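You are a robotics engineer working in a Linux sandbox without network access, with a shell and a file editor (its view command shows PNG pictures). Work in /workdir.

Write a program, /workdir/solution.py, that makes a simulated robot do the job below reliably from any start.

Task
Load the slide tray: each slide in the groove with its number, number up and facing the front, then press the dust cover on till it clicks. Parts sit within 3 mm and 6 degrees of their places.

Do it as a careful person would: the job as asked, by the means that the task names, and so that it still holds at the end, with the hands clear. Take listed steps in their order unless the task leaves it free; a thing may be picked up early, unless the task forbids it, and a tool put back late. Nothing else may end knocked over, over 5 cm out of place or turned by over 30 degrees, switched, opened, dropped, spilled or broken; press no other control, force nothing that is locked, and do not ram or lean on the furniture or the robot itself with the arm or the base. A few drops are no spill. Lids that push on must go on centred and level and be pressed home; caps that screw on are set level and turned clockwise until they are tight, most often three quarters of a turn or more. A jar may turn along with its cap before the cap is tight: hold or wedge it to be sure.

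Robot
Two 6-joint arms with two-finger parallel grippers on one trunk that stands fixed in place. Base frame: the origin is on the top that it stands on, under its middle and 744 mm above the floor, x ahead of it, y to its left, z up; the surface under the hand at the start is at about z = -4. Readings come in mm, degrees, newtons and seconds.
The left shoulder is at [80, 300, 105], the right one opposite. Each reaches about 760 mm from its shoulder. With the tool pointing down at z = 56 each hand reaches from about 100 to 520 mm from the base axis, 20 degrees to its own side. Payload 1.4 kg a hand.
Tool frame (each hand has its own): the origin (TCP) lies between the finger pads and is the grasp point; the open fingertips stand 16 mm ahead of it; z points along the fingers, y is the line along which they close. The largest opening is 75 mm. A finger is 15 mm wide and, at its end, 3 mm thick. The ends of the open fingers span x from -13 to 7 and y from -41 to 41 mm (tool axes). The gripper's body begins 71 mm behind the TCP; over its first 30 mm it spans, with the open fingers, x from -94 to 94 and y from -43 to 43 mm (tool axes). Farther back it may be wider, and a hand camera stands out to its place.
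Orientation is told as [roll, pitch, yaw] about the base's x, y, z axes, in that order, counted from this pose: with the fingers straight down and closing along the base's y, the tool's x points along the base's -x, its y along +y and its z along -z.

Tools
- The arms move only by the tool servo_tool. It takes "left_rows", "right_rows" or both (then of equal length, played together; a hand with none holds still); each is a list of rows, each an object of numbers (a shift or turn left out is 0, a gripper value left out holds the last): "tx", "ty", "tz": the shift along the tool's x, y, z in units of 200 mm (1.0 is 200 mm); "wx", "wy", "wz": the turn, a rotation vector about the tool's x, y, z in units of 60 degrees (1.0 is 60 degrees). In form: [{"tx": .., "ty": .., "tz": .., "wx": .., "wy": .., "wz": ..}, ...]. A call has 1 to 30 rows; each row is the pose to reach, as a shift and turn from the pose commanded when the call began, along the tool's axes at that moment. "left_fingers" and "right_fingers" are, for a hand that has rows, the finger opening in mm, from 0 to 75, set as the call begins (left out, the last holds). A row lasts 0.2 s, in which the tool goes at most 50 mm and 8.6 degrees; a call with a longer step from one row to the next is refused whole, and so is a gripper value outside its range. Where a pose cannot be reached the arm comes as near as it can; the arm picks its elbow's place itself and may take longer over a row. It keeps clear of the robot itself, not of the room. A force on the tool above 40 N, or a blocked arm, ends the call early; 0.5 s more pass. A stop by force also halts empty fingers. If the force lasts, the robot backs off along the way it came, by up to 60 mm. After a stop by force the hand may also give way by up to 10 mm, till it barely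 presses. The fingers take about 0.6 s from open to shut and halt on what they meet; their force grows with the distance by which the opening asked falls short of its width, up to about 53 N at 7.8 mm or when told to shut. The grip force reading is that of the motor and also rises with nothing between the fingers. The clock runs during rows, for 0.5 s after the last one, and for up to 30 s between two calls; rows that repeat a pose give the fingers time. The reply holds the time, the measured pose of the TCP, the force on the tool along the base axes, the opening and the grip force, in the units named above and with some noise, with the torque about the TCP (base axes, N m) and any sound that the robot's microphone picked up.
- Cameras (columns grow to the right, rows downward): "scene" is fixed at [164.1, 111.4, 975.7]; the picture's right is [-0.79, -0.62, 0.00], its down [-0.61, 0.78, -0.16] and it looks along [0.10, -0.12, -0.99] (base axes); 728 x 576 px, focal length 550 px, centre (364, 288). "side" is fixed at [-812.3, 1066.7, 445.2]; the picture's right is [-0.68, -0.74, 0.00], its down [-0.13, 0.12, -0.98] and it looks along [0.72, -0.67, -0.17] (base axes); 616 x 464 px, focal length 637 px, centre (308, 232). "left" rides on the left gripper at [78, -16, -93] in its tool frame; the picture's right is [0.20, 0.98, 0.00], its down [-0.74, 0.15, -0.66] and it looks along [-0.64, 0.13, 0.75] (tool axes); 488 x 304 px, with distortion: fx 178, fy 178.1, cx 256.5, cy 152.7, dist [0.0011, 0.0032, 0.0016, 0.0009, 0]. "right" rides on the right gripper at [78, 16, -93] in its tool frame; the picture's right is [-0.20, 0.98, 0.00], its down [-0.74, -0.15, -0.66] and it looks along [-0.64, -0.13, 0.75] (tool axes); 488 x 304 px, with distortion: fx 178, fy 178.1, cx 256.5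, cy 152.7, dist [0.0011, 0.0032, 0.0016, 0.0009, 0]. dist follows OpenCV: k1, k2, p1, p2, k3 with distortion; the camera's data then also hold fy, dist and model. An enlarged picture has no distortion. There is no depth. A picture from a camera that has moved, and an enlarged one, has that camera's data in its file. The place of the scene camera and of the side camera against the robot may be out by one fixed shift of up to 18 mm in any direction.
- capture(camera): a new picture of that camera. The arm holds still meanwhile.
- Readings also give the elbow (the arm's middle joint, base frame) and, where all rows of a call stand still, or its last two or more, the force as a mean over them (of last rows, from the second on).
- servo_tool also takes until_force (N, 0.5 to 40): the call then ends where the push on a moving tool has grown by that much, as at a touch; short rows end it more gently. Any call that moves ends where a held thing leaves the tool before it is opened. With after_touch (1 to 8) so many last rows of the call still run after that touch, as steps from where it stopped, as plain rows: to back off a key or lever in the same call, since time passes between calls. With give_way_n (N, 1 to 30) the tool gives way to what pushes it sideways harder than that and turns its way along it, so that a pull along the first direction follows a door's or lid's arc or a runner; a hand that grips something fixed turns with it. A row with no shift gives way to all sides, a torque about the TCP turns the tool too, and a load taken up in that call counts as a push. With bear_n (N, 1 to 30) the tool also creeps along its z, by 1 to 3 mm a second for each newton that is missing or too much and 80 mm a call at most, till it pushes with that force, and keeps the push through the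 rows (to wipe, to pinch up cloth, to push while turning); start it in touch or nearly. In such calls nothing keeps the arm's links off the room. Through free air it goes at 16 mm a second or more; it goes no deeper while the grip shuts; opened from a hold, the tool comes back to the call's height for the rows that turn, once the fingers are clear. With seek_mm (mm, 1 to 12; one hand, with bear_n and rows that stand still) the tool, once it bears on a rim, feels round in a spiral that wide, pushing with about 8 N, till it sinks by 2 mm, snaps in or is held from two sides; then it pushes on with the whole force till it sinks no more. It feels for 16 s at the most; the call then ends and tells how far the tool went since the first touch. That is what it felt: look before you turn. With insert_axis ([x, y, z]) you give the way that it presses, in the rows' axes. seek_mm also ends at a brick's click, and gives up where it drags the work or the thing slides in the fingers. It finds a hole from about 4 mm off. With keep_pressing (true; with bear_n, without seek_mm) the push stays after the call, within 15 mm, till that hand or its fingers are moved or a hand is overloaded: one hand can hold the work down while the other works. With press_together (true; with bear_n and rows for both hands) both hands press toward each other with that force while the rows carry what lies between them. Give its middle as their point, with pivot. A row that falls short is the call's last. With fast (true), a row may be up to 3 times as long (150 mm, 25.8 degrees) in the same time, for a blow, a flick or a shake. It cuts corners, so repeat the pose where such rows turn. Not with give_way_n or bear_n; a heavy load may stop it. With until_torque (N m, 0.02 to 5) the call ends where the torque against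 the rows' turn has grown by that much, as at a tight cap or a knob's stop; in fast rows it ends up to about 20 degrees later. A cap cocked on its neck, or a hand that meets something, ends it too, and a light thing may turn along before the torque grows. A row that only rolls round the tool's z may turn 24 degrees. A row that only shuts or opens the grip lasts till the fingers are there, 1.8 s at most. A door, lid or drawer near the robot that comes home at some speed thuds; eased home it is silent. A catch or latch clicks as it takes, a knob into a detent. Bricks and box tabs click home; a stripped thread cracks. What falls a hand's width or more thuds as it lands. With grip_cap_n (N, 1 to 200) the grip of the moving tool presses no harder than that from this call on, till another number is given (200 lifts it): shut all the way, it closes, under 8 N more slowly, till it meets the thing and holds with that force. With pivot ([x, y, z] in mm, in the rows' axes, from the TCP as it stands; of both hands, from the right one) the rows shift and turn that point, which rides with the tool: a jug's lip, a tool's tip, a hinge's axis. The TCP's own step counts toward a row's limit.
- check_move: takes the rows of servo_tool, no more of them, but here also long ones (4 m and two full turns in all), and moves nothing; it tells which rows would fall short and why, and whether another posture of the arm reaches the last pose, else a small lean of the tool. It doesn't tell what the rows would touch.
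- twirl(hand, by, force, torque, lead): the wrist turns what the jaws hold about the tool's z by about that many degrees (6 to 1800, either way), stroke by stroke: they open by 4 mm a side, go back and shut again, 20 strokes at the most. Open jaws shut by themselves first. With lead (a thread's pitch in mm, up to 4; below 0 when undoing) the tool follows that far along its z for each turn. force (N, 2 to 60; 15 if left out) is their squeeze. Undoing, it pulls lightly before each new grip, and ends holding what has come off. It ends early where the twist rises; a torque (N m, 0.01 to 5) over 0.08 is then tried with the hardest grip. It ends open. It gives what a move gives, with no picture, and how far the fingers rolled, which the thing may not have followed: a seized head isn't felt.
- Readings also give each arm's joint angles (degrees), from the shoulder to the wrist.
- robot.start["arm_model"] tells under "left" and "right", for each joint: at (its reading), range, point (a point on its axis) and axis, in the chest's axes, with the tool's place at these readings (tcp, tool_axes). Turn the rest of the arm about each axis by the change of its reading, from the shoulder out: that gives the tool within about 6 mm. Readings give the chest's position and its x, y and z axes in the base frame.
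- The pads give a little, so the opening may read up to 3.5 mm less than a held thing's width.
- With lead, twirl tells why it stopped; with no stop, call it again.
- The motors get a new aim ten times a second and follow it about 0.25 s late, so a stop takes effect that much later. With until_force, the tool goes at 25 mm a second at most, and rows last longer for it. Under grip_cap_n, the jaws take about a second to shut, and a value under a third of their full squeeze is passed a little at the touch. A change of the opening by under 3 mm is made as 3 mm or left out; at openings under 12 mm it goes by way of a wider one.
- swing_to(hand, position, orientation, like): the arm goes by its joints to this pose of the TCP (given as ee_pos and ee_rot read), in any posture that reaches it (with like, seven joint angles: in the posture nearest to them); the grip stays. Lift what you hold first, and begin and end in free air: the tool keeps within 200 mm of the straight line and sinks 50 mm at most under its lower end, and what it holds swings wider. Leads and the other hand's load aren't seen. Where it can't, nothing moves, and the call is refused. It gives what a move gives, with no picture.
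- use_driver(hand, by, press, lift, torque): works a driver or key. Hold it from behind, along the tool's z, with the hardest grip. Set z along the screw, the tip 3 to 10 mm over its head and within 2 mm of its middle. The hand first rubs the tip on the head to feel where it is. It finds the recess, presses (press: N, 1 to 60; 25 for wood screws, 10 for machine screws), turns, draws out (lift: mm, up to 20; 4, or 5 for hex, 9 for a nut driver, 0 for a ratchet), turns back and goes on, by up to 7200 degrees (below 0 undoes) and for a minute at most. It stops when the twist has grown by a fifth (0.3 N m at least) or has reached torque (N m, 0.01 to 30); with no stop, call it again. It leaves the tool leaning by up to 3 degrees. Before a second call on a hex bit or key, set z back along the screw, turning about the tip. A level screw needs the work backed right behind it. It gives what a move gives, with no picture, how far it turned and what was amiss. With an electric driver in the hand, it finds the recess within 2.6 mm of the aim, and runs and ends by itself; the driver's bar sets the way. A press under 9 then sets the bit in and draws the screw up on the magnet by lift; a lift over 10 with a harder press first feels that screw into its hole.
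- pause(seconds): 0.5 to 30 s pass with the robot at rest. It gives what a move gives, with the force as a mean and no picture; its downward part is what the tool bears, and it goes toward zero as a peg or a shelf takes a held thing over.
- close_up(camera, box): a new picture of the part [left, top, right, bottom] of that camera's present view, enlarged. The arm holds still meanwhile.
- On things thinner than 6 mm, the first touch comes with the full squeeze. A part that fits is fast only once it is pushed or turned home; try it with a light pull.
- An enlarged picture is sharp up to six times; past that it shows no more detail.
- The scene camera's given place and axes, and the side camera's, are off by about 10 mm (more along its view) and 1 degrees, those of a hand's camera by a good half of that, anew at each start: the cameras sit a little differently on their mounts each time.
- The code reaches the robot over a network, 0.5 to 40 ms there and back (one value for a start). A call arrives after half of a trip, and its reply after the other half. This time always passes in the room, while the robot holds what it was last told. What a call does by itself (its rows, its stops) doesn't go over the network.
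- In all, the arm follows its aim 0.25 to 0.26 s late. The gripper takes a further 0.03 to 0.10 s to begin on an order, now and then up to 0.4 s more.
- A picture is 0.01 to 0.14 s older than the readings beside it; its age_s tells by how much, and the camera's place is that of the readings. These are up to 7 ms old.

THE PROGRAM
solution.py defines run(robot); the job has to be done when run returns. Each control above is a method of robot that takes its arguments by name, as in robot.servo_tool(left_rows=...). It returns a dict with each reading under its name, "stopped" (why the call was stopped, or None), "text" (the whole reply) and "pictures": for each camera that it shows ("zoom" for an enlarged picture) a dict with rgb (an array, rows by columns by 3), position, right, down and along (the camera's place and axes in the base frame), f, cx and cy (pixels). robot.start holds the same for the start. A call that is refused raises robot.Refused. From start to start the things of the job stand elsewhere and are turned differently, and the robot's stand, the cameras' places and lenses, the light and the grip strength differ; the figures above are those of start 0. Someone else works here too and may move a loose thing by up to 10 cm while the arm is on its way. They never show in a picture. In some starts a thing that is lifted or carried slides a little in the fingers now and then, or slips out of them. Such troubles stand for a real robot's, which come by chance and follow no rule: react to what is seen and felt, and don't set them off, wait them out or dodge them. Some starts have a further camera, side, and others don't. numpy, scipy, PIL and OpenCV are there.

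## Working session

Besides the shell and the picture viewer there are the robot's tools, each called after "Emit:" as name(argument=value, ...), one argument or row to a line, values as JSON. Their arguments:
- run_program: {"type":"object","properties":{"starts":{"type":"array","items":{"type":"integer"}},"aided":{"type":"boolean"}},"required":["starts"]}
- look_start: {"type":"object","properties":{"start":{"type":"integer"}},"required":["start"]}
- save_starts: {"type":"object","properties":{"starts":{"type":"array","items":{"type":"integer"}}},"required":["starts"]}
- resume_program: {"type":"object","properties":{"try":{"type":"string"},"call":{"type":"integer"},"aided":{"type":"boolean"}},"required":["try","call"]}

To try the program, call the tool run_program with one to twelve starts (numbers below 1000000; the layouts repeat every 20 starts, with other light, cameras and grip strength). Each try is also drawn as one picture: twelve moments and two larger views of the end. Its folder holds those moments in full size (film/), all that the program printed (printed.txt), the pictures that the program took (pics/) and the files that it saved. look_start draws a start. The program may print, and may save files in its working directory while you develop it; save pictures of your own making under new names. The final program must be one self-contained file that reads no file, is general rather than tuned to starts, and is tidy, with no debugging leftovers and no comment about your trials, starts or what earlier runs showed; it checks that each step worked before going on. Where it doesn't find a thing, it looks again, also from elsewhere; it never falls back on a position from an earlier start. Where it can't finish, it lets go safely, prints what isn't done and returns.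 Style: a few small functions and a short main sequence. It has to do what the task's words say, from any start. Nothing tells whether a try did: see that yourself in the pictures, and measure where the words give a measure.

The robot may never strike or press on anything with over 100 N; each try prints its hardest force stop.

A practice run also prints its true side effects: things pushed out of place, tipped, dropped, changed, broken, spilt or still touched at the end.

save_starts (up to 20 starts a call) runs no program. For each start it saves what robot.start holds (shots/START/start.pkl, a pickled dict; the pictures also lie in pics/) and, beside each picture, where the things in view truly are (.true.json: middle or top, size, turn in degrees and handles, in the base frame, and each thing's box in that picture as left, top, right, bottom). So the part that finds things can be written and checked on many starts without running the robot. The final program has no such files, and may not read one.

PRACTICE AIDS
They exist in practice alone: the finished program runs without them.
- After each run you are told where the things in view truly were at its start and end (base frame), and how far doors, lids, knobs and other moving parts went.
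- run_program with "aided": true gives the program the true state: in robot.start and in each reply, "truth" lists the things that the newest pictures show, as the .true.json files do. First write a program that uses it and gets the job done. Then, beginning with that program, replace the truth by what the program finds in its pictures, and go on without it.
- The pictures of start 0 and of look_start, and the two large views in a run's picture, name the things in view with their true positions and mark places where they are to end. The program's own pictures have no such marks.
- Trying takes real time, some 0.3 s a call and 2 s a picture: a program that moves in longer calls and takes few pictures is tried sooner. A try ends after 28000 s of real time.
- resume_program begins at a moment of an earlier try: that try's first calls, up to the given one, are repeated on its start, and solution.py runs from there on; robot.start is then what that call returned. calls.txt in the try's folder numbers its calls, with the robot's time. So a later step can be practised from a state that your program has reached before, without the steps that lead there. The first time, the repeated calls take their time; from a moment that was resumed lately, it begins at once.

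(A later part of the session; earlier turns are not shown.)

```bash
cd /workdir && cat core_c.py tail.py x.py; cat dv.py st.py show.py
```

```text
# ---------------------------------------------------------------- steps

def find_fingers(hand):
    """Find where the fingers lie from the hand's camera."""
    for x, y in ((-90, 40), (-90, 100), (-40, 140), (-120, 160)):
        hand.move(leaning(x, y * hand.sign, 135), fingers=75)
        picture = hand.look(hand.tips(), (-18, -62, -15), (18, 62, 25))
        tips = picture.camera @ inv(hand.mount)
        found, share = locate(picture, lambda eye: finger_edges(hand.gap()), [tips], (20, 20, 20), 2, (10, 10, 10, .3, .1, .3))
        dbg('fingers', inv(tips) @ found, share)
        if share > 0.8:
            hand.mount = inv(found) @ picture.camera
            return
    raise Trouble(f"the {hand.side} fingers don't show")


def calibrate(hand):
    """Learn how far the arm's readings are off, by looking at the tray from several sides."""
    find_fingers(hand)
    level, sightings = hand.base, []
    for back, z, lean, yaw in ((100, 135, -28, 0), (-40, 100, -30, 0), (90, 85, -45, 0), (60, 135, -30, 30),
                               (30, 135, -30, 90), (180, 110, -30, 60)):
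        doubt = 0 if sightings else 75
        hand.move(pose(rpy=(0, 0, -yaw * hand.sign)) @ leaning(-back, 0, z, lean), settle=4)
        picture = hand.look(np.eye(4), (-110 - doubt, -65 - doubt, DECK_Z), (110 + doubt, 65 + doubt, DECK_Z))
        with suppress(Trouble):
            seen = hand.take_bearings(picture, doubt)
            sightings.append((hand.angles(picture.camera @ inv(hand.mount)), picture.camera, seen))
    if len(sightings) < 3:
        raise Trouble(f"the tray doesn't show in the {hand.side} camera")
    hand.learn_errors(level, sightings)


def survey(hand, x):
    """The standing slides on this hand's side, by number."""
    middle = pose((20, 220 * hand.sign, 0))
    hand.move(middle @ leaning(x, 0, 170, -25))
    picture = hand.look(middle, (-90, -130, 10), (110, 130, 50))
    found = {}
    for guess in search(picture, standing_edges, [middle], (130, 150, 0), 2, 20):
        if any(norm(guess[:2, 3] - other[:2, 3]) < 45 for other in found.values()):
            continue
        guess, share = fit_edges(picture, standing_edges, guess, (5, 5, 5, 1, 1, 2), 2)
        if share < 0.6:
            continue
        near = hand.look(guess, (-10, -35, 10), (10, 35, 55))
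        slide, share2 = locate(near, standing_edges, [guess], (10, 6, 6), 2, (5, 5, 5, 1, 1, 2))
        number, likeness = read_number(near, slide, hand.labels)
        dbg('cand', slide, share, share2)
        if likeness > 0.87 and share2 > 0.6:
            found[number] = slide
    return found


def choose_grip(hand, slide):
    """The fingertips' pose on a standing slide: more upright where the arm's base is in the camera's way."""
    for lean in range(LEAN, 15, 6):
        grip = leaning(-1.5, 0, 32, lean)
        if hand.reaches(*(pose((-9, 0, z)) @ slide @ grip for z in (70, -2))):
            return grip
    raise Trouble("the slide is out of reach")


def pick_slide(hand, number, slide):
    hand.move(slide @ leaning(0, 0, 125, -20), fingers=68)
    grip = choose_grip(hand, slide)
    hand.move(pose((-4, 0, 33)) @ slide @ grip, settle=4)
    picture = hand.look(slide, (-12, -40, 10), (12, 40, 58))
    slide, share = locate(picture, standing_edges, [slide], (14, 14, 10), 2, (5, 5, 5, 1, 1, 1))
    dbg('pick', number, slide, share, turn_of(grip))
    if share < 0.6 or read_number(picture, slide, hand.labels)[0] != number:
        raise Trouble("the slide is not where it was")
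    for _ in range(4):
        hand.move(slide @ grip, step=8, settle=3)
        picture = hand.look(slide, (-8, -36, 10), (8, 36, 56))
        slide, share = locate(picture, standing_edges, [slide], (6, 6, 6), 2, (5, 5, 5, 1, 1, 1))
        miss = offset(slide, hand.tips() @ inv(grip))
        dbg('at', slide, share, 'miss', miss)
        if share < 0.6:
            raise Trouble("the slide has moved")
        if (abs(miss[:3]) < (1.8, 2.5, 2)).all():
            break
    held = inv(hand.tips()) @ slide @ pose((0, miss[1], 0))
    hand.fingers(0, grip_cap_n=25)
    hand.shift((0, 0, 20), step=6)
    hand.shift((0, 0, 60))
    return held


def sight_held(hand, held):
    """The held slide's pose in the tray's frame and from the fingertips."""
    if not hand.holds():
        raise Trouble("the slide is not in the fingers")
    x, _, z = (hand.tips() @ held)[:3, 3]
    picture = hand.look(np.eye(4), (min(x - 30, 25), -55, 15), (x, 55, z + 54))
    with suppress(Trouble):
        hand.take_bearings(picture)
    tips = picture.camera @ inv(hand.mount)
    slide, share = locate(picture, slide_edges, [tips @ held], (10, 2, 18), 2, (3, 1, 3, 1, 3, 1))
    dbg('held', slide, share, 'grip', inv(slide) @ tips)
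    return slide, inv(tips) @ slide


def seat_slide(hand, number, held):
    at = lambda z: pose((GROOVES[number], 0, z))
    hand.move(at(80) @ leaning(0, 0, 32))
    hand.move(pose((-3, 0, 0)) @ at(60) @ inv(held), settle=3)
    with suppress(Trouble):
        slide, held = sight_held(hand, held)
    for _ in range(3):
        for _ in range(4):
            hand.move(at(RAIL_Z + 7) @ inv(held), step=10, settle=4)
            slide, held = sight_held(hand, held)
            if (abs(offset(at(RAIL_Z + 7), slide)) < (1.2, 0.8, 3, 1.5, 2, 1.5)).all():
                break
        hand.move(at(20) @ inv(held), step=4)
        hand.move(at(FLOOR_Z + max(-1, 4 - turn_of(held)[1] / 2)) @ inv(held), step=4)
        slide, held = sight_held(hand, held)
        if slide[2, 3] < 18:
            break
    else:
        raise Trouble("the slide doesn't go into its groove")
    hand.fingers(62)
    hand.shift((-3, 0, 30))
    hand.move(at(80) @ leaning(0, 0, 25))


COVER_GRIP = leaning(0, 0, 46)


def pick_cover(hand):
    middle = pose((60, 220 * hand.sign, 0))
    hand.move(middle @ leaning(-40, 0, 170, -25), fingers=75)
    picture = hand.look(middle, (-80, -170, 0), (110, 170, 56))
    cover, share = locate(picture, cover_edges, [middle], (130, 130, 0), 4, (5, 5, 5, 1, 1, 5))
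    dbg('cover', cover, share)
    for lift in (35, 0, 0, 0):
        hand.move(pose((0, 0, lift)) @ cover @ COVER_GRIP, step=20, settle=4)
        picture = hand.look(cover, (-40, -105, -5), (40, 105, 60))
        cover, share = locate(picture, cover_edges, [cover], (10, 10, 10), 2, (5, 5, 5, .5, .5, 2))
        miss = offset(cover, hand.tips() @ inv(COVER_GRIP))
        dbg('cover', cover, share, miss)
        if (abs(miss) < (1.5, 2, 1.5, 1, 2, 1)).all():
            break
    held = inv(hand.tips()) @ cover
    hand.fingers(0, grip_cap_n=200)
    hand.shift((0, 0, 95), step=15)
    held[1, 3] = 0
    picture = hand.look(hand.tips() @ held, (-40, -105, -5), (40, 105, 60))
    cover, share = locate(picture, cover_edges, [hand.tips() @ held], (4, 4, 10), 2, (1, 2, 2, .3, .3, .5))
    dbg('lifted', share, offset(hand.tips() @ held, cover), inv(cover) @ hand.tips())
    return inv(hand.tips()) @ cover


def sight_cover(hand, held):
    picture = hand.look(hand.tips() @ held, (-60, -105, -15), (40, 105, 60))
    with suppress(Trouble):
        hand.take_bearings(picture)
    tips = picture.camera @ inv(hand.mount)
    cover, share = locate(picture, cover_edges, [tips @ held], (4, 1, 10), 2, (1, 1, 2, .1, .2, .1))
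    dbg('held', cover, share, 'grip', inv(cover) @ tips); dbg_truth(0)
    return cover, inv(tips) @ cover


def seat_cover(hand, taken):
    at = lambda z: pose((0, 0, z), (0, 0, -90 * hand.sign))
    held = taken
    hand.move(pose((0, 150 * hand.sign, 0)) @ at(90) @ inv(held))
    hand.move(at(85) @ inv(held), settle=4)
    hand.move(at(64) @ inv(held), step=8, settle=3)
    cover, held = sight_cover(hand, taken)
    for _ in range(4):
        for _ in range(4):
            hand.move(at(RAIL_Z + 6) @ inv(held), step=8, settle=3)
            cover, held = sight_cover(hand, taken)
            if (abs(offset(at(RAIL_Z + 6), cover)) < (1, 0.8, 3, 1, 3, 0.5)).all():
                break
        hand.move(hand.pressing(at(RAIL_Z - 1) @ inv(held), 2), step=3, settle=6)
        cover, held = sight_cover(hand, taken)
        dbg('IN?', cover[2, 3] < 28)
        if cover[2, 3] < 28:
            break
    else:
        raise Trouble("the cover doesn't go over the rails")
    for force in range(4, 36, 4):
        hand.move(hand.pressing(at(DECK_Z) @ inv(held), force), step=5)
        if "heard" in hand.reply:
            break
    hand.move(at(DECK_Z) @ inv(held), step=15)
    hand.fingers(75)
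    hand.shift((0, 0, 70))


def snap_trouble(hand, number, trouble):
    dbg('TROUBLE', number, trouble, hand.tips())
    x, y, z = hand.tips()[:3, 3]
    if hand.holds(): raise trouble
    hand.fingers(68)
    hand.shift((0, 0, 50))
    for dx, z, lean in ((40, 130, -15), (-20, 130, -25)):
        hand.move(leaning(x + dx, y, z, lean), settle=4)
        hand.look(pose((x, y, 0)), (-100, -100, 0), (100, 100, 50))
        hand.look(pose((x, y, 0)), (-60, -60, 0), (60, 60, 50))
    hand.rest()
    hand.robot.capture(camera="scene")
    dbg_truth(number)


def run(robot):
    tray, labels = find_tray(robot)
    hands = [Hand(robot, side, tray, labels) for side in ("left", "right")]
    slides = {}
    for hand in hands:
        calibrate(hand)
        for x in (-30, -110):
            slides.update(survey(hand, x))
        hand.rest()
    dbg('FOUND', len(slides))
    for number in sorted(slides, reverse=True):
        slide = slides[number]
        hand = hands[int(slide[1, 3] < 0)]
        try:
            seat_slide(hand, number, pick_slide(hand, number, slide))
        except Trouble as trouble:
            snap_trouble(hand, number, trouble)
        hand.rest()
        dbg_truth(number)
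    for _ in range(3):
        try:
            seat_cover(hands[1], pick_cover(hands[1]))
            break
        except Trouble as trouble:
            snap_trouble(hands[1], 0, trouble)
    hands[1].rest()


# ======== development only
import pickle as _pk
_NAMES='red yellow blue white green orange purple grey pink teal brown'.split()
_S=dict(log=[],n=0,truth={},out=None)
def _fmt(a):
    if isinstance(a,np.ndarray):
        if a.shape==(4,4): a=np.r_[a[:3,3],turn_of(a)]
        return '['+' '.join('%.1f'%v for v in a.ravel())+']'
    if isinstance(a,(float,np.floating)): return '%.2f'%a
    return str(a)
def dbg(*a):
    if _S['out'] is None: return print(*map(_fmt,a))
    _S['out'].write('#%d '%_S['n']+' '.join(map(_fmt,a))+'\n'); _S['out'].flush()
def dbg_truth(n):
    T=_S['truth']; name=_NAMES[n-1]+' slide' if n else 'dust cover'
    if name in T:
        t=T['slide tray']; B=pose([*t['centre'][:2],t['foot_top_z'][0]],[0,0,t['yaw']+90]); s=T[name]
        dbg('TRUTH',n,apply(inv(B),s['centre']),s['yaw']-t['yaw'],s['tilt'])
class _Spy:
    def __init__(s,r): s.r=r; s.start=r.start; s.Refused=r.Refused; s.note(r.start)
    def note(s,r):
        t=r.get('truth') or []
        new={x['name']:x for x in (t['things'] if isinstance(t,dict) else t)}
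        _S['truth'].update(new)
    def __getattr__(s,name):
        def call(**k):
            r=getattr(s.r,name)(**k); _S['n']+=1; s.note(r)
            for p in r.get('pictures',{}).values():
                p['n']=_S['n']; _S['np']=_S.get('np',0)+1; _S['log'].append(dict(n=_S['n'],k=_S['np'],shot={a:b for a,b in p.items() if a!='rgb'},truth=dict(_S['truth'])))
            for h in('left','right'):
                if h+'_rows' in k and name!='check_move':
                    ex={a:b for a,b in r.items() if a not in s.start and 'allow a turn' not in a and 'mean force' not in a and a!='truth'}
                    dbg('    mv',h[0],r['time'],r[h+'_ee_pos'],r[h+'_ee_rot'],'F',r[h+'_wrist_force'],'g',r[h+'_finger_gap'],r[h+'_finger_force'])
                    if r['stopped'] or ex: dbg('NOTE',r['stopped'],ex)
            return r
        return call
_fit=fit_edges
def fit_edges(picture,model,guess,slack,*a,**k):
    F,q=_fit(picture,model,guess,slack,*a,**k)
    _S['log'].append(dict(n=picture.shot.get('n',0),camera=picture.camera,guess=guess,slack=slack,F=F,q=q,name=model.__name__,edges=model(picture.eye(F))))
    return F,q
_run=run
def run(robot):
    _S['out']=open('dbg.txt','w')
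    robot.start.setdefault('arm_model',_ARM)
    try: _run(_Spy(robot))
    finally: _pk.dump(_S['log'],open('fits.pkl','wb'))

_P=Picture.__init__
def _init(s,shot,camera):
    _P(s,shot,camera); _S['log'].append(dict(n=shot.get('n',0),cam0=camera))
Picture.__init__=_init
_ARM={'left': {'at': [0.41, 25.21, 0.0, 75.72, 79.95, 89.86, 0.43], 'range': [[-148.0, 173.0], [-88.0, 118.0], [0.0, 0.0], [2.0, 175.0], [-88.0, 88.0], [2.0, 178.0], [-118.0, 118.0]], 'point': [[60.0, 300.0, -40.9], [80.0, 299.8, 0.0], [80.0, 299.8, 0.0], [192.4, 299.0, 238.9], [444.4, 297.2, 251.4], [482.7, 296.9, 176.8], [442.7, 297.1, 142.1]], 'axis': [[0.0, 0.0, -1.0], [0.0072, 1.0, 0.0], [0.0, 0.0, 0.0], [0.0072, 1.0, 0.0], [0.0072, 1.0, 0.0], [0.9999, -0.0072, -0.0154], [0.0154, 0.0024, 0.9999]], 'slides': [False, False, False, False, False, False, False], 'tcp': [396.7, 296.8, 11.8], 'tool_axes': [[-0.9999, -0.0002, 0.0154], [-0.0003, 1.0, -0.0024], [-0.0154, -0.0024, -0.9999]]}, 'right': {'at': [0.4, 25.85, 0.0, 73.76, 81.79, 89.7, 0.37], 'range': [[-148.0, 173.0], [-88.0, 118.0], [0.0, 0.0], [2.0, 175.0], [-88.0, 88.0], [2.0, 178.0], [-118.0, 118.0]], 'point': [[60.0, -300.0, -40.9], [80.0, -299.8, 0.0], [80.0, -299.8, 0.0], [195.1, -299.0, 237.6], [446.7, -297.3, 255.8], [484.4, -297.0, 180.9], [444.0, -297.1, 146.6]], 'axis': [[0.0, 0.0, 1.0], [-0.007, 1.0, 0.0], [0.0, 0.0, 0.0], [-0.007, 1.0, 0.0], [-0.007, 1.0, 0.0], [-0.9997, -0.007, 0.0246], [-0.0246, 0.0051, -0.9997]], 'slides': [False, False, False, False, False, False, False], 'tcp': [396.8, -296.5, 16.7], 'tool_axes': [[-0.9997, -0.0006, 0.0246], [-0.0005, 1.0, 0.0051], [-0.0246, 0.0051, -0.9997]]}}

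def run(robot):
    tray, labels = find_tray(robot)
    rng = np.random.default_rng(int(tray[0,3]))
    hands = [Hand(robot, side, tray, labels) for side in ("left", "right")]
    for hand in hands:
        slides = {}
        calibrate(hand)
        for x in (-30, -110):
            slides.update(survey(hand, x))
        for number in sorted(slides, reverse=True):
            slide = slides[number]
            try:
                held = pick_slide(hand, number, slide)
                hand.move(slide @ pose((*rng.uniform(-4, 4, 2), rng.uniform(40, 70))) @ inv(held))
                hand.shift((rng.uniform(-6, 6), 0, 30), fingers=54, step=15)
            except Trouble as t: dbg('TROUBLE', t)
            x, y = slide[:2, 3]
            hand.move(leaning(x, y, 85, -12), fingers=75, settle=4)
            hand.look(pose((x, y, 0)), (-80, -80, 0), (80, 80, 30))
            dbg_truth(number)
        hand.rest()
import pickle,json,time,sys,os,glob,numpy as np,cv2
from mont import mont
np.set_printoptions(suppress=True,precision=1,linewidth=200)
def six(T):
    from scipy.spatial.transform import Rotation
    return np.r_[T[:3,3],Rotation.from_matrix(T[:3,:3]).as_euler('xyz',degrees=True)]
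def draw(pic,items,k=2,label=''):
    im=cv2.resize(np.ascontiguousarray(pic.shot['rgb'][...,::-1]),None,fx=k,fy=k,interpolation=cv2.INTER_CUBIC)
    for model,F in items:
        e=model(pic.eye(F)); P,U,N=pic.trace(F,e,7)
        for u in U: cv2.circle(im,(int(((u.real+.5)*k-.5)*16),int(((u.imag+.5)*k-.5)*16)),16,(255,0,255),-1,cv2.LINE_AA,4)
    cv2.putText(im,str(label),(2,14),0,.5,(0,0,255))
    return im
def truth(s):
    T={}
    for f in glob.glob(f'shots/{s}/pics/*.true.json'): T.update({t['name']:t for t in json.load(open(f))['things']})
    return T

class Run:
    def __init__(s,d):
        s.d=d=sorted(glob.glob('runs/'+d))[-1]; s.log=pickle.load(open(d+'/fits.pkl','rb'))
        n=sum('shot' in l for l in s.log)
        s.files=sorted(glob.glob(d+'/pics/*.png'),key=lambda f:int(os.path.basename(f).split('_')[0]))[-n:]
    def shot(s,n):
        l=[l for l in s.log if l['n']==n and 'shot' in l][0]
        return dict(l['shot'],rgb=cv2.imread(s.files[l['k']-1])[...,::-1].copy())
    def fits(s,n): return [l for l in s.log if l['n']==n and 'F' in l]
    def cam(s,n):
        f=s.fits(n)
        return f[-1]['camera'] if f else [l for l in s.log if l['n']==n and 'cam0' in l][0]['cam0']
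    def ns(s): return [l['n'] for l in s.log if 'shot' in l]
    def truth(s,n): return [l for l in s.log if l['n']==n and 'shot' in l][0]['truth']
import re,sys,glob,numpy as np
for f in sorted(glob.glob('runs/'+sys.argv[1]+'/dbg.txt')):
    cur=None; out=[]; g0=None
    for l in open(f):
        m=re.match(r'#\d+ pick (\d+) .* \[\S+ (\S+) \S+\]$',l)
        if m:
            cur=int(m[1]); g0=32
            if m[2]!='-30.0': out.append(f'lean{cur}={m[2]}')
        if ' cover ' in l: cur=0; g0=46
        m=re.search(r'(#\d+) (held \[.*?\] (\S+) grip|lifted (\S+) \[.*?\]) \[(.*?)\]',l)
        if m:
            g=float(m[5].split()[2])
            if abs(g-g0)>3.5: out.append(f'{m[1]} slip{cur} [{m[5]}]')
            g0=g
        if 'TROUBLE' in l: out.append('\n   '+re.sub('; the commanded.*one','',l.strip())[:170])
        if 'FOUND' in l and 'FOUND 11' not in l: out.append(l.strip())
        if 'heard' in l: out.append(l.split()[0]+re.search(r"'heard': ('.*?')",l)[1])
        if 'out of reach' in l: out.append(l.split()[0]+' short'+str(re.findall(r'short by (\S+) mm and (\S+)',l)[-1:]))
        if 'IN? False' in l: out.append('coverretry')
        m=re.search(r'TRUTH (\d+) \[(.*?)\](.*)',l)
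        if m and m[1]!='0' and abs(np.array(m[2].split(),float)-(16*(int(m[1])-6),0,30)).max()>4: out.append(l.strip())
    print(f.split('/')[1],*out)
from dv import *
from core_a import *
# show.py cols scale run:n,n,n ...   (n with trailing r: raw)
ims=[];k=float(sys.argv[2])
for a in sys.argv[3:]:
    d,ns=a.split(':'); R=Run(d)
    for n in (ns.split(',') if ns else map(str,R.ns())):
        raw=n.endswith('r'); n=int(n.rstrip('r')); f=[] if raw else sorted(R.fits(n),key=lambda l:-l['q'])[:1]
        im=draw(Picture(R.shot(n),R.cam(n) if f else np.eye(4)),[((lambda e,l=l:l['edges']),l['F']) for l in f],k,f'{d}:{n}')
        ims.append(cv2.resize(im,None,fx=488*k/im.shape[1],fy=488*k/im.shape[1],interpolation=cv2.INTER_AREA))
mont(ims,'v/a.png',int(sys.argv[1]))
```

View /workdir/start0/pics/000_scene.png

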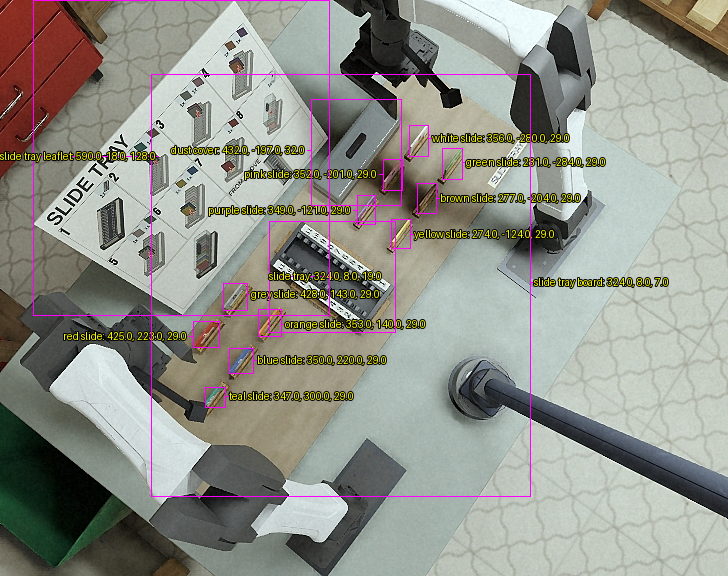

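```bash
cd /workdir && ls runs | tail -30; grep -v ' mv ' runs/016_start14/dbg.txt | tail -60 | cut -c1-220
```

```text
011_start9
012_start0
012_start11
012_start7
012_start9
013_start1
013_start10
013_start12
013_start2
013_start3
013_start6
013_start7
013_start8
014_start0
015_start0
016_start11
016_start13
016_start14
016_start15
016_start16
016_start17
016_start18
016_start19
016_start22
016_start26
016_start28
016_start32
017_start0
017_start12
017_start7
#256 TRUTH 4 [-32.1 0.2 30.0] -1.00 0
#260 pick 3 [36.1 212.4 -0.4 0.4 1.0 -0.6] 0.98 [0.0 -30.0 0.0]
#260 read 3 0.79 0.97
#262 at [36.5 211.7 0.1 0.4 0.1 -1.0] 0.96 miss [-1.2 1.9 -1.1 0.0 1.2 0.6]
#268 bearings [-0.1 -0.3 -0.4 0.0 -0.1 0.0] 15
#268 held [-51.3 0.2 58.7 -0.6 0.3 0.9] 0.99 grip [-1.3 -0.4 32.1 0.6 -29.5 -0.3]
#270 bearings [-0.3 0.1 0.2 0.0 0.0 -0.1] 13
#270 held [-49.5 0.3 38.3 0.1 0.2 -0.3] 0.97 grip [-1.3 -0.4 32.1 0.8 -29.6 -0.2]
#272 bearings [-0.1 -0.2 -0.0 -0.1 0.1 -0.0] 12
#272 held [-47.2 0.8 38.0 -0.1 -0.1 0.3] 0.94 grip [-1.4 -0.4 32.2 0.6 -29.7 -0.4]
#275 bearings [0.6 0.9 -0.1 0.1 -0.0 0.1] 9
#275 held [-47.1 -0.4 7.1 -0.3 -0.2 -0.4] 0.84 grip [-1.2 -0.4 32.0 1.0 -29.5 0.2]
#279 TRUTH 3 [-47.3 0.9 30.0] 0.00 0
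#283 pick 2 [-56.5 -130.6 -0.0 -0.1 1.0 0.2] 0.97 [0.0 -30.0 0.0]
#283 read 2 0.72 0.99
#285 at [-55.8 -131.0 0.3 -0.4 -0.8 0.1] 1.00 miss [-0.4 -0.2 -0.7 -0.0 1.6 0.3]
#291 bearings [-1.1 -0.6 -0.4 0.0 -0.0 -0.0] 13
#291 held [-68.8 -1.3 59.5 0.5 1.5 0.3] 0.99 grip [-1.9 0.5 32.0 -0.2 -29.8 0.0]
#293 bearings [0.9 -0.1 -0.3 -0.1 0.0 -0.1] 11
#293 held [-64.1 0.1 38.3 0.2 0.2 0.1] 0.95 grip [-1.8 0.5 31.9 -0.4 -29.7 -0.1]
#296 bearings [0.3 -0.1 0.0 0.1 0.0 0.1] 7
#296 held [-62.7 0.2 7.1 -0.4 0.2 -0.6] 0.85 grip [-2.4 0.5 32.1 0.3 -29.8 0.5]
#300 TRUTH 2 [-64.4 0.3 30.0] 0.00 0
#304 pick 1 [111.6 212.7 0.0 0.5 0.1 -0.5] 0.97 [0.0 -30.0 0.0]
#304 read 1 0.71 0.98
#306 at [112.1 213.0 0.1 0.5 -0.7 -0.7] 0.96 miss [-0.1 0.1 0.8 0.0 0.5 0.3]
#312 bearings [-0.6 -0.9 -0.3 0.1 -0.1 0.0] 11
#312 held [-84.5 0.9 58.9 0.1 1.3 0.6] 0.99 grip [-1.5 -0.4 32.8 0.2 -30.4 -0.3]
#314 bearings [-0.3 -0.1 0.3 -0.1 0.1 -0.1] 8
#314 held [-80.2 0.7 37.8 -0.2 0.4 -0.2] 0.99 grip [-1.6 -0.4 32.8 0.2 -30.5 -0.3]
#317 bearings [0.6 0.8 -0.2 0.1 -0.1 0.1] 6
#317 held [-79.6 0.2 7.2 -0.8 0.1 -0.9] 0.92 grip [-1.3 -0.5 32.6 1.0 -30.7 0.7]
#321 TRUTH 1 [-79.4 -0.3 30.0] 0.00 0
#323 cover [99.0 -213.8 -0.8 -0.3 0.6 0.5] 0.97
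#325 cover [97.9 -215.4 -1.2 -0.4 0.5 -0.1] 0.89 [1.3 1.2 36.5 0.1 -0.1 0.4]
#327 cover [97.5 -214.2 -1.1 -0.4 0.5 -0.3] 0.92 [1.2 -0.6 -0.8 0.0 0.1 0.1]
#329 NOTE stopped in row 7 (right hand): the held thing left the tool; the commanded pose is now the measured one {'stopped in row 7 (right hand)': 'the held thing left the tool; the commanded pose is now the measured on
#329 TROUBLE 0 stopped in row 7 (right hand): the held thing left the tool; the commanded pose is now the measured one [99.1 -216.0 126.8 -0.6 -29.4 -0.1]
#339 TRUTH 0 [85.7 -212.2 28.0] 82.00 0
#341 cover [84.0 -217.3 -1.0 -0.5 -0.1 -5.9] 0.88
#343 cover [82.5 -217.8 -0.8 -0.4 0.2 -7.9] 0.92 [1.6 0.1 33.7 -0.3 -0.5 1.7]
#345 cover [82.4 -218.4 -1.1 -0.3 0.3 -8.1] 0.97 [-0.2 0.2 0.1 -0.0 0.2 0.3]
#348 lifted 0.78 [0.5 -0.1 -0.2 -0.0 -0.1 -0.2] [-0.4 0.1 46.3 0.1 -29.7 0.4]
#352 bearings [0.8 2.5 2.2 -0.3 0.1 0.2] 5
#352 held [-2.8 0.2 66.5 -0.4 0.0 90.1] 0.88 grip [-0.8 0.1 46.6 0.2 -29.8 0.3]
#352 TRUTH 0 [-2.2 1.8 93.0] 181.00 0
#354 bearings [0.0 -0.5 -0.1 -0.1 -0.0 -0.1] 9
#354 held [0.9 -0.2 38.4 -0.0 -0.1 89.8] 0.86 grip [-1.0 0.2 46.6 0.2 -29.7 0.3]
#354 TRUTH 0 [1.0 0.1 65.0] 180.00 0
#356 bearings [-0.1 0.0 -0.0 -0.1 -0.0 -0.1] 10
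#356 held [0.2 -1.1 37.1 -0.1 0.2 89.8] 0.89 grip [-0.8 0.2 46.5 0.2 -29.7 0.3]
#356 TRUTH 0 [1.0 0.1 64.0] 180.00 0
#358 bearings [-0.2 -0.4 -0.0 0.1 -0.0 0.0] 9
#358 held [0.0 -0.1 36.4 0.1 0.4 90.1] 0.86 grip [-0.9 0.3 46.5 0.2 -29.8 0.3]
#358 TRUTH 0 [0.9 1.1 63.0] 181.00 0
#360 bearings [1.5 -0.5 -0.6 -0.1 0.0 -0.0] 11
#360 held [-0.4 -1.2 24.9 -0.2 0.7 90.0] 0.75 grip [-0.4 0.4 46.6 0.2 -29.7 0.3]
#360 TRUTH 0 [0.1 -1.0 52.0] 180.00 1
#360 IN? True
#367 NOTE None {'heard': 'snap'}
```

```bash
cd /workdir && python3 st.py '01[236]*' | cut -c1-330; grep -c . runs/016_start14/calls.txt; tail -3 runs/016_start14/calls.txt | cut -c1-200; grep -n 'ptime\|time limit' -r runs/016_start14/*.txt | head
```

```text
012_start0 #77'snap'
012_start11 #73'snap'
012_start7
012_start9 coverretry #69'snap'
371
369 579.4 s servo_tool
370 580.7 s servo_tool
371 584.0 s servo_toolTraceback (most recent call last):
  File "/workdir/st.py", line 13, in <module>
    if abs(g-g0)>3.5: out.append(f'{m[1]} slip{cur} [{m[5]}]')
           ~^~~
TypeError: unsupported operand type(s) for -: 'float' and 'NoneType'
```

```bash
cd /workdir && sed -i 's/g0=None/g0=32/' st.py && python3 st.py '01[36]*' | cut -c1-400
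```

```text
013_start1 
   #72 TROUBLE 11 the tray's numbers don't show #79 TRUTH 11 [142.4 14.0 2.0] -12.00 90 
   #286 TROUBLE 1 the tray's numbers don't show #314'snap'
013_start10 
   #72 TROUBLE 11 the tray's numbers don't show #317'snap'
013_start12 
   #73 TROUBLE 11 the tray's numbers don't show #80 TRUTH 11 [49.0 2.3 21.0] 270.00 54 #101 TRUTH 10 [150.7 10.2 0.0] 270.00 90 #120 TRUTH 9 [54.9 3.8 37.0] -64.00 96 #139 TRUTH 8 [56.4 -2.1 38.0] -1.00 90 #209 slipNone [-1.7 0.3 36.8 -0.6 -28.6 -1.1] #228 slipNone [-1.2 -0.4 32.0 -0.1 -29.2 -0.1] 
   #284 TROUBLE 0 stopped in row 6 (right hand): the held thing left the tool
013_start2 
   #72 TROUBLE 11 the tray's numbers don't show #79 TRUTH 11 [146.0 3.0 1.0] 13.00 100 #170 slipNone [-0.6 -0.6 36.9 0.4 -29.0 0.3] #189 slipNone [0.1 0.3 33.1 -0.2 -29.4 0.5] 
   #285 TROUBLE 0 stopped in row 5 (right hand): the held thing left the tool
013_start3 
   #72 TROUBLE 11 the tray's numbers don't show #79 TRUTH 11 [60.3 0.3 33.0] 0.00 90 #98 TRUTH 10 [68.7 -2.8 59.0] 0.00 0 #117 TRUTH 9 [51.9 3.4 59.0] 0.00 0 #136 TRUTH 8 [6.4 -3.4 36.0] 1.00 96 #155 TRUTH 7 [42.2 0.4 41.0] 1.00 93 #174 TRUTH 6 [17.3 -2.2 44.0] 2.00 77 #176 short[('19.0', '0.0')] #178 short[('6.0', '0.0')] #180 short[('7.0', '0.0')] #182 short[('7.0', '0.0')] 
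   #186 TROUBLE 5 slide 5 is not in the fingers #193 TRUTH 5 [-55.0 -290.3 25.0] 0.00 0 coverretry #316'snap'
013_start6 
   #72 TROUBLE 11 the tray's numbers don't show #79 TRUTH 11 [60.1 -1.9 21.0] 90.00 54 #98 TRUTH 10 [61.8 7.2 47.0] -3.00 37 #117 TRUTH 9 [46.2 -5.4 37.0] 20.00 93 #136 TRUTH 8 [32.8 5.1 44.0] -2.00 30 #166 slipNone [-1.3 -0.6 36.2 -0.1 -28.5 -0.3] #206 slipNone [-0.8 0.5 31.8 0.7 -28.4 0.2] coverretry coverretry 
   #315 TROUBLE 0 stopped in row 7 (right hand): the force on the tool passed its limit at 41 N (the readings are from after the stop)
013_start7 
   #74 TROUBLE 11 the tray's numbers don't show #81 TRUTH 11 [78.2 -3.3 45.0] 0.00 10 #322'snap'
013_start8 
   #74 TROUBLE 11 the tray's numbers don't show #191 slipNone [0.4 0.3 39.4 -0.4 -29.8 1.3] #210 slipNone [-1.6 0.6 30.2 0.6 -28.1 0.4] coverretry #316'snap'
016_start11 #96 slip10 [-2.2 -0.5 42.3 0.2 -29.0 -0.1] #274 slip3 [12.6 -0.3 26.0 0.7 -33.5 -1.2] #276 slip3 [2.7 -0.3 31.0 1.2 -41.9 -0.7] 
   #325 TROUBLE 1 the tray's numbers don't show [-81.7 -1.3 40.3 -0.3 -30.9 0.1]
016_start13 lean11=-12.0 #358'snap'
016_start14 #100 slip10 [-2.1 -0.5 37.1 -0.3 -29.5 -0.5] lean5=-24.0 
   #329 TROUBLE 0 stopped in row 7 (right hand): the held thing left the tool [99.1 -216.0 126.8 -0.6 -29.4 -0.1] #367'snap'
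016_start15 #138 slip8 [-0.4 -0.5 36.9 0.8 -30.1 0.4] 
   #294 TROUBLE 1 the tray's numbers don't show [-80.3 -0.9 39.6 0.1 -31.3 -0.2]
016_start16 #335'snap'
016_start17 #338'snap'
016_start18 lean5=0.0 
   #305 TROUBLE 1 the tray's numbers don't show [-81.1 -0.4 38.6 -0.5 -29.7 0.1]
016_start19 #339'snap'
016_start22 lean5=-24.0 #337'snap'
016_start26 #280 slip2 [-1.7 0.3 38.2 -1.0 -29.7 -0.8] 
   #312 TROUBLE 1 the tray's numbers don't show [-81.7 -0.5 37.5 -0.4 -30.6 -0.1]
016_start28 
   #316 TROUBLE 1 the tray's numbers don't show [-82.9 -0.8 38.3 -0.3 -30.4 0.2]
016_start32 
   #298 TROUBLE 1 the tray's numbers don't show [-80.6 -1.5 41.8 -0.1 -32.0 -0.5]
```

```bash
cd /workdir && grep -l 'left the tool' runs/*/dbg.txt runs/*/printed.txt 2>/dev/null | while read f; do echo "== $f"; grep -B4 -m2 'NOTE.*left the tool' $f | cut -c1-170; done; sed -n '/#174 /,/#193 /p' runs/013_start3/dbg.txt | cut -c1-190
```

```text
== runs/007_start2/dbg.txt
#30     mv r 23.60 [281.7, -222.8, 51.1] [2.8, -30.0, 0.1] F [0.7, 1.2, 0.0] g 67.90 0.00
#31     mv r 26.20 [282.0, -222.8, 50.8] [2.8, -30.1, 0.1] F [0.6, 0.2, 0.1] g 49.30 22.30
#32     mv r 27.70 [279.9, -223.4, 66.8] [2.7, -29.8, 0.1] F [-0.2, 0.4, -0.1] g 49.30 21.90
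#33     mv r 29.10 [282.1, -224.9, 122.8] [2.6, -29.9, 0.0] F [-1.3, 0.4, -1.3] g 37.50 0.00
#33 NOTE stopped in row 3 (right hand): the held thing left the tool; the commanded pose is now the measured one {'stopped in row 3 (right hand)': 'the held thing left th
== runs/013_start12/dbg.txt
#281     mv r 456.30 [462.5, -222.6, 59.4] [3.7, -28.2, -7.1] F [1.2, -0.7, 0.6] g 75.00 0.00
#282 cover [99.3 -212.0 0.5 -0.3 -0.4 0.4] 0.95 [0.2 -0.1 -0.7 0.0 0.6 -0.1]
#283     mv r 458.10 [462.0, -222.6, 59.0] [3.7, -28.2, -7.1] F [-0.1, 0.0, 0.0] g 49.20 54.90
#284     mv r 459.60 [462.5, -222.2, 127.4] [3.5, -27.9, -6.9] F [-1.5, 0.4, -2.1] g 0.00 41.90
#284 NOTE stopped in row 6 (right hand): the held thing left the tool; the commanded pose is now the measured one {'stopped in row 6 (right hand)': 'the held thing left t
== runs/013_start2/dbg.txt
#282     mv r 460.60 [436.5, -224.9, 62.1] [2.8, -29.9, 0.3] F [0.5, -0.6, 0.0] g 75.00 0.00
#283 cover [99.1 -212.3 1.9 -0.5 0.6 0.4] 0.94 [-1.0 -1.4 0.5 0.0 -0.0 0.1]
#284     mv r 462.50 [436.3, -225.0, 62.3] [2.9, -29.9, 0.3] F [1.1, -0.2, 0.1] g 49.30 57.50
#285     mv r 463.90 [436.4, -224.7, 115.4] [2.8, -29.8, 0.4] F [3.0, -0.2, 0.9] g 0.00 39.90
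#285 NOTE stopped in row 5 (right hand): the held thing left the tool; the commanded pose is now the measured one {'stopped in row 5 (right hand)': 'the held thing left t
== runs/016_start14/dbg.txt
#326     mv r 506.40 [399.4, -206.2, 70.1] [3.2, -31.9, -8.3] F [-0.3, 0.2, 0.6] g 74.90 0.20
#327 cover [97.5 -214.2 -1.1 -0.4 0.5 -0.3] 0.92 [1.2 -0.6 -0.8 0.0 0.1 0.1]
#328     mv r 508.40 [399.2, -206.5, 70.0] [3.3, -31.8, -8.2] F [0.2, 1.0, 1.2] g 49.30 59.40
#329     mv r 510.90 [398.8, -208.8, 152.7] [2.9, -31.8, -8.2] F [-0.2, 0.8, 0.0] g 0.00 41.70
#329 NOTE stopped in row 7 (right hand): the held thing left the tool; the commanded pose is now the measured one {'stopped in row 7 (right hand)': 'the held thing left t
#174     mv l 269.70 [293.1, 323.7, 169.4] [-1.5, -34.0, -2.2] F [-0.2, -0.2, -0.5] g 62.40 0.00
#174 TRUTH 6 [17.3 -2.2 44.0] 2.00 77
#175     mv r 270.80 [247.1, -311.8, 122.1] [0.8, -28.1, -5.3] F [1.5, -0.7, 1.4] g 68.50 0.20
#176     mv r 271.80 [249.9, -311.5, 95.3] [0.7, -28.4, -5.4] F [-0.4, -0.6, 0.2] g 68.50 0.20
#176 NOTE None {'right hand out of reach, approached as far as the arm can': "row 2 (row 2: the arm would meet the robot's body; short by 19.0 mm and 0.0 degrees)"}
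#177 pick 5 [-55.1 -292.6 1.3 -0.4 1.7 0.8] 0.96
#177 read 5 0.88 0.99
#178     mv r 272.70 [249.9, -311.6, 94.7] [0.7, -28.4, -5.4] F [0.1, 0.0, 1.7] g 68.50 0.20
#178 NOTE None {'right hand out of reach, approached as far as the arm can': "row 1 (row 1: the arm would meet the robot's body; short by 6.0 mm and 0.0 degrees)"}
#179 at [-55.8 -292.8 1.1 -0.4 1.9 0.9] 0.95 miss [-8.5 0.8 51.4 0.6 -0.8 -0.4]
#180     mv r 273.60 [249.9, -311.6, 94.7] [0.7, -28.4, -5.4] F [0.6, -0.3, 1.0] g 68.50 0.00
#180 NOTE None {'right hand out of reach, approached as far as the arm can': "row 1 (row 1: the arm would meet the robot's body; short by 7.0 mm and 0.0 degrees)"}
#181 at [-55.7 -292.8 1.1 -0.4 1.7 0.9] 0.96 miss [-8.5 0.8 51.4 0.6 -0.7 -0.4]
#182     mv r 274.50 [249.9, -311.6, 94.7] [0.7, -28.4, -5.4] F [-0.6, -0.2, -0.6] g 68.50 0.10
#182 NOTE None {'right hand out of reach, approached as far as the arm can': "row 1 (row 1: the arm would meet the robot's body; short by 7.0 mm and 0.0 degrees)"}
#183 at [-55.8 -292.8 1.1 -0.4 1.7 0.9] 0.96 miss [-8.4 0.8 51.3 0.6 -0.7 -0.4]
#184     mv r 279.10 [249.7, -311.6, 93.6] [0.8, -28.4, -5.5] F [0.4, -0.2, 1.9] g 0.00 44.70
#185     mv r 280.70 [249.1, -311.3, 111.1] [0.8, -28.4, -5.5] F [-1.3, -0.2, -0.7] g 0.00 44.70
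#186     mv r 281.80 [250.3, -311.5, 171.2] [0.9, -28.4, -5.6] F [-0.2, -0.2, -1.1] g 0.00 44.60
#186 TROUBLE 5 slide 5 is not in the fingers
#188     mv r 284.00 [249.9, -311.6, 171.5] [0.9, -28.4, -5.5] F [-0.1, 0.8, 0.0] g 68.50 0.00
#189     mv r 285.40 [250.5, -313.0, 242.4] [0.8, -28.5, -5.5] F [0.0, 0.8, -0.8] g 68.50 0.10
#191     mv r 286.80 [274.5, -330.1, 165.3] [0.0, -30.4, 0.3] F [0.8, 0.1, 0.6] g 68.50 0.10
#193     mv r 287.80 [273.5, -329.7, 163.6] [0.1, -30.2, 0.3] F [-0.6, 1.2, 0.8] g 68.50 0.10
```

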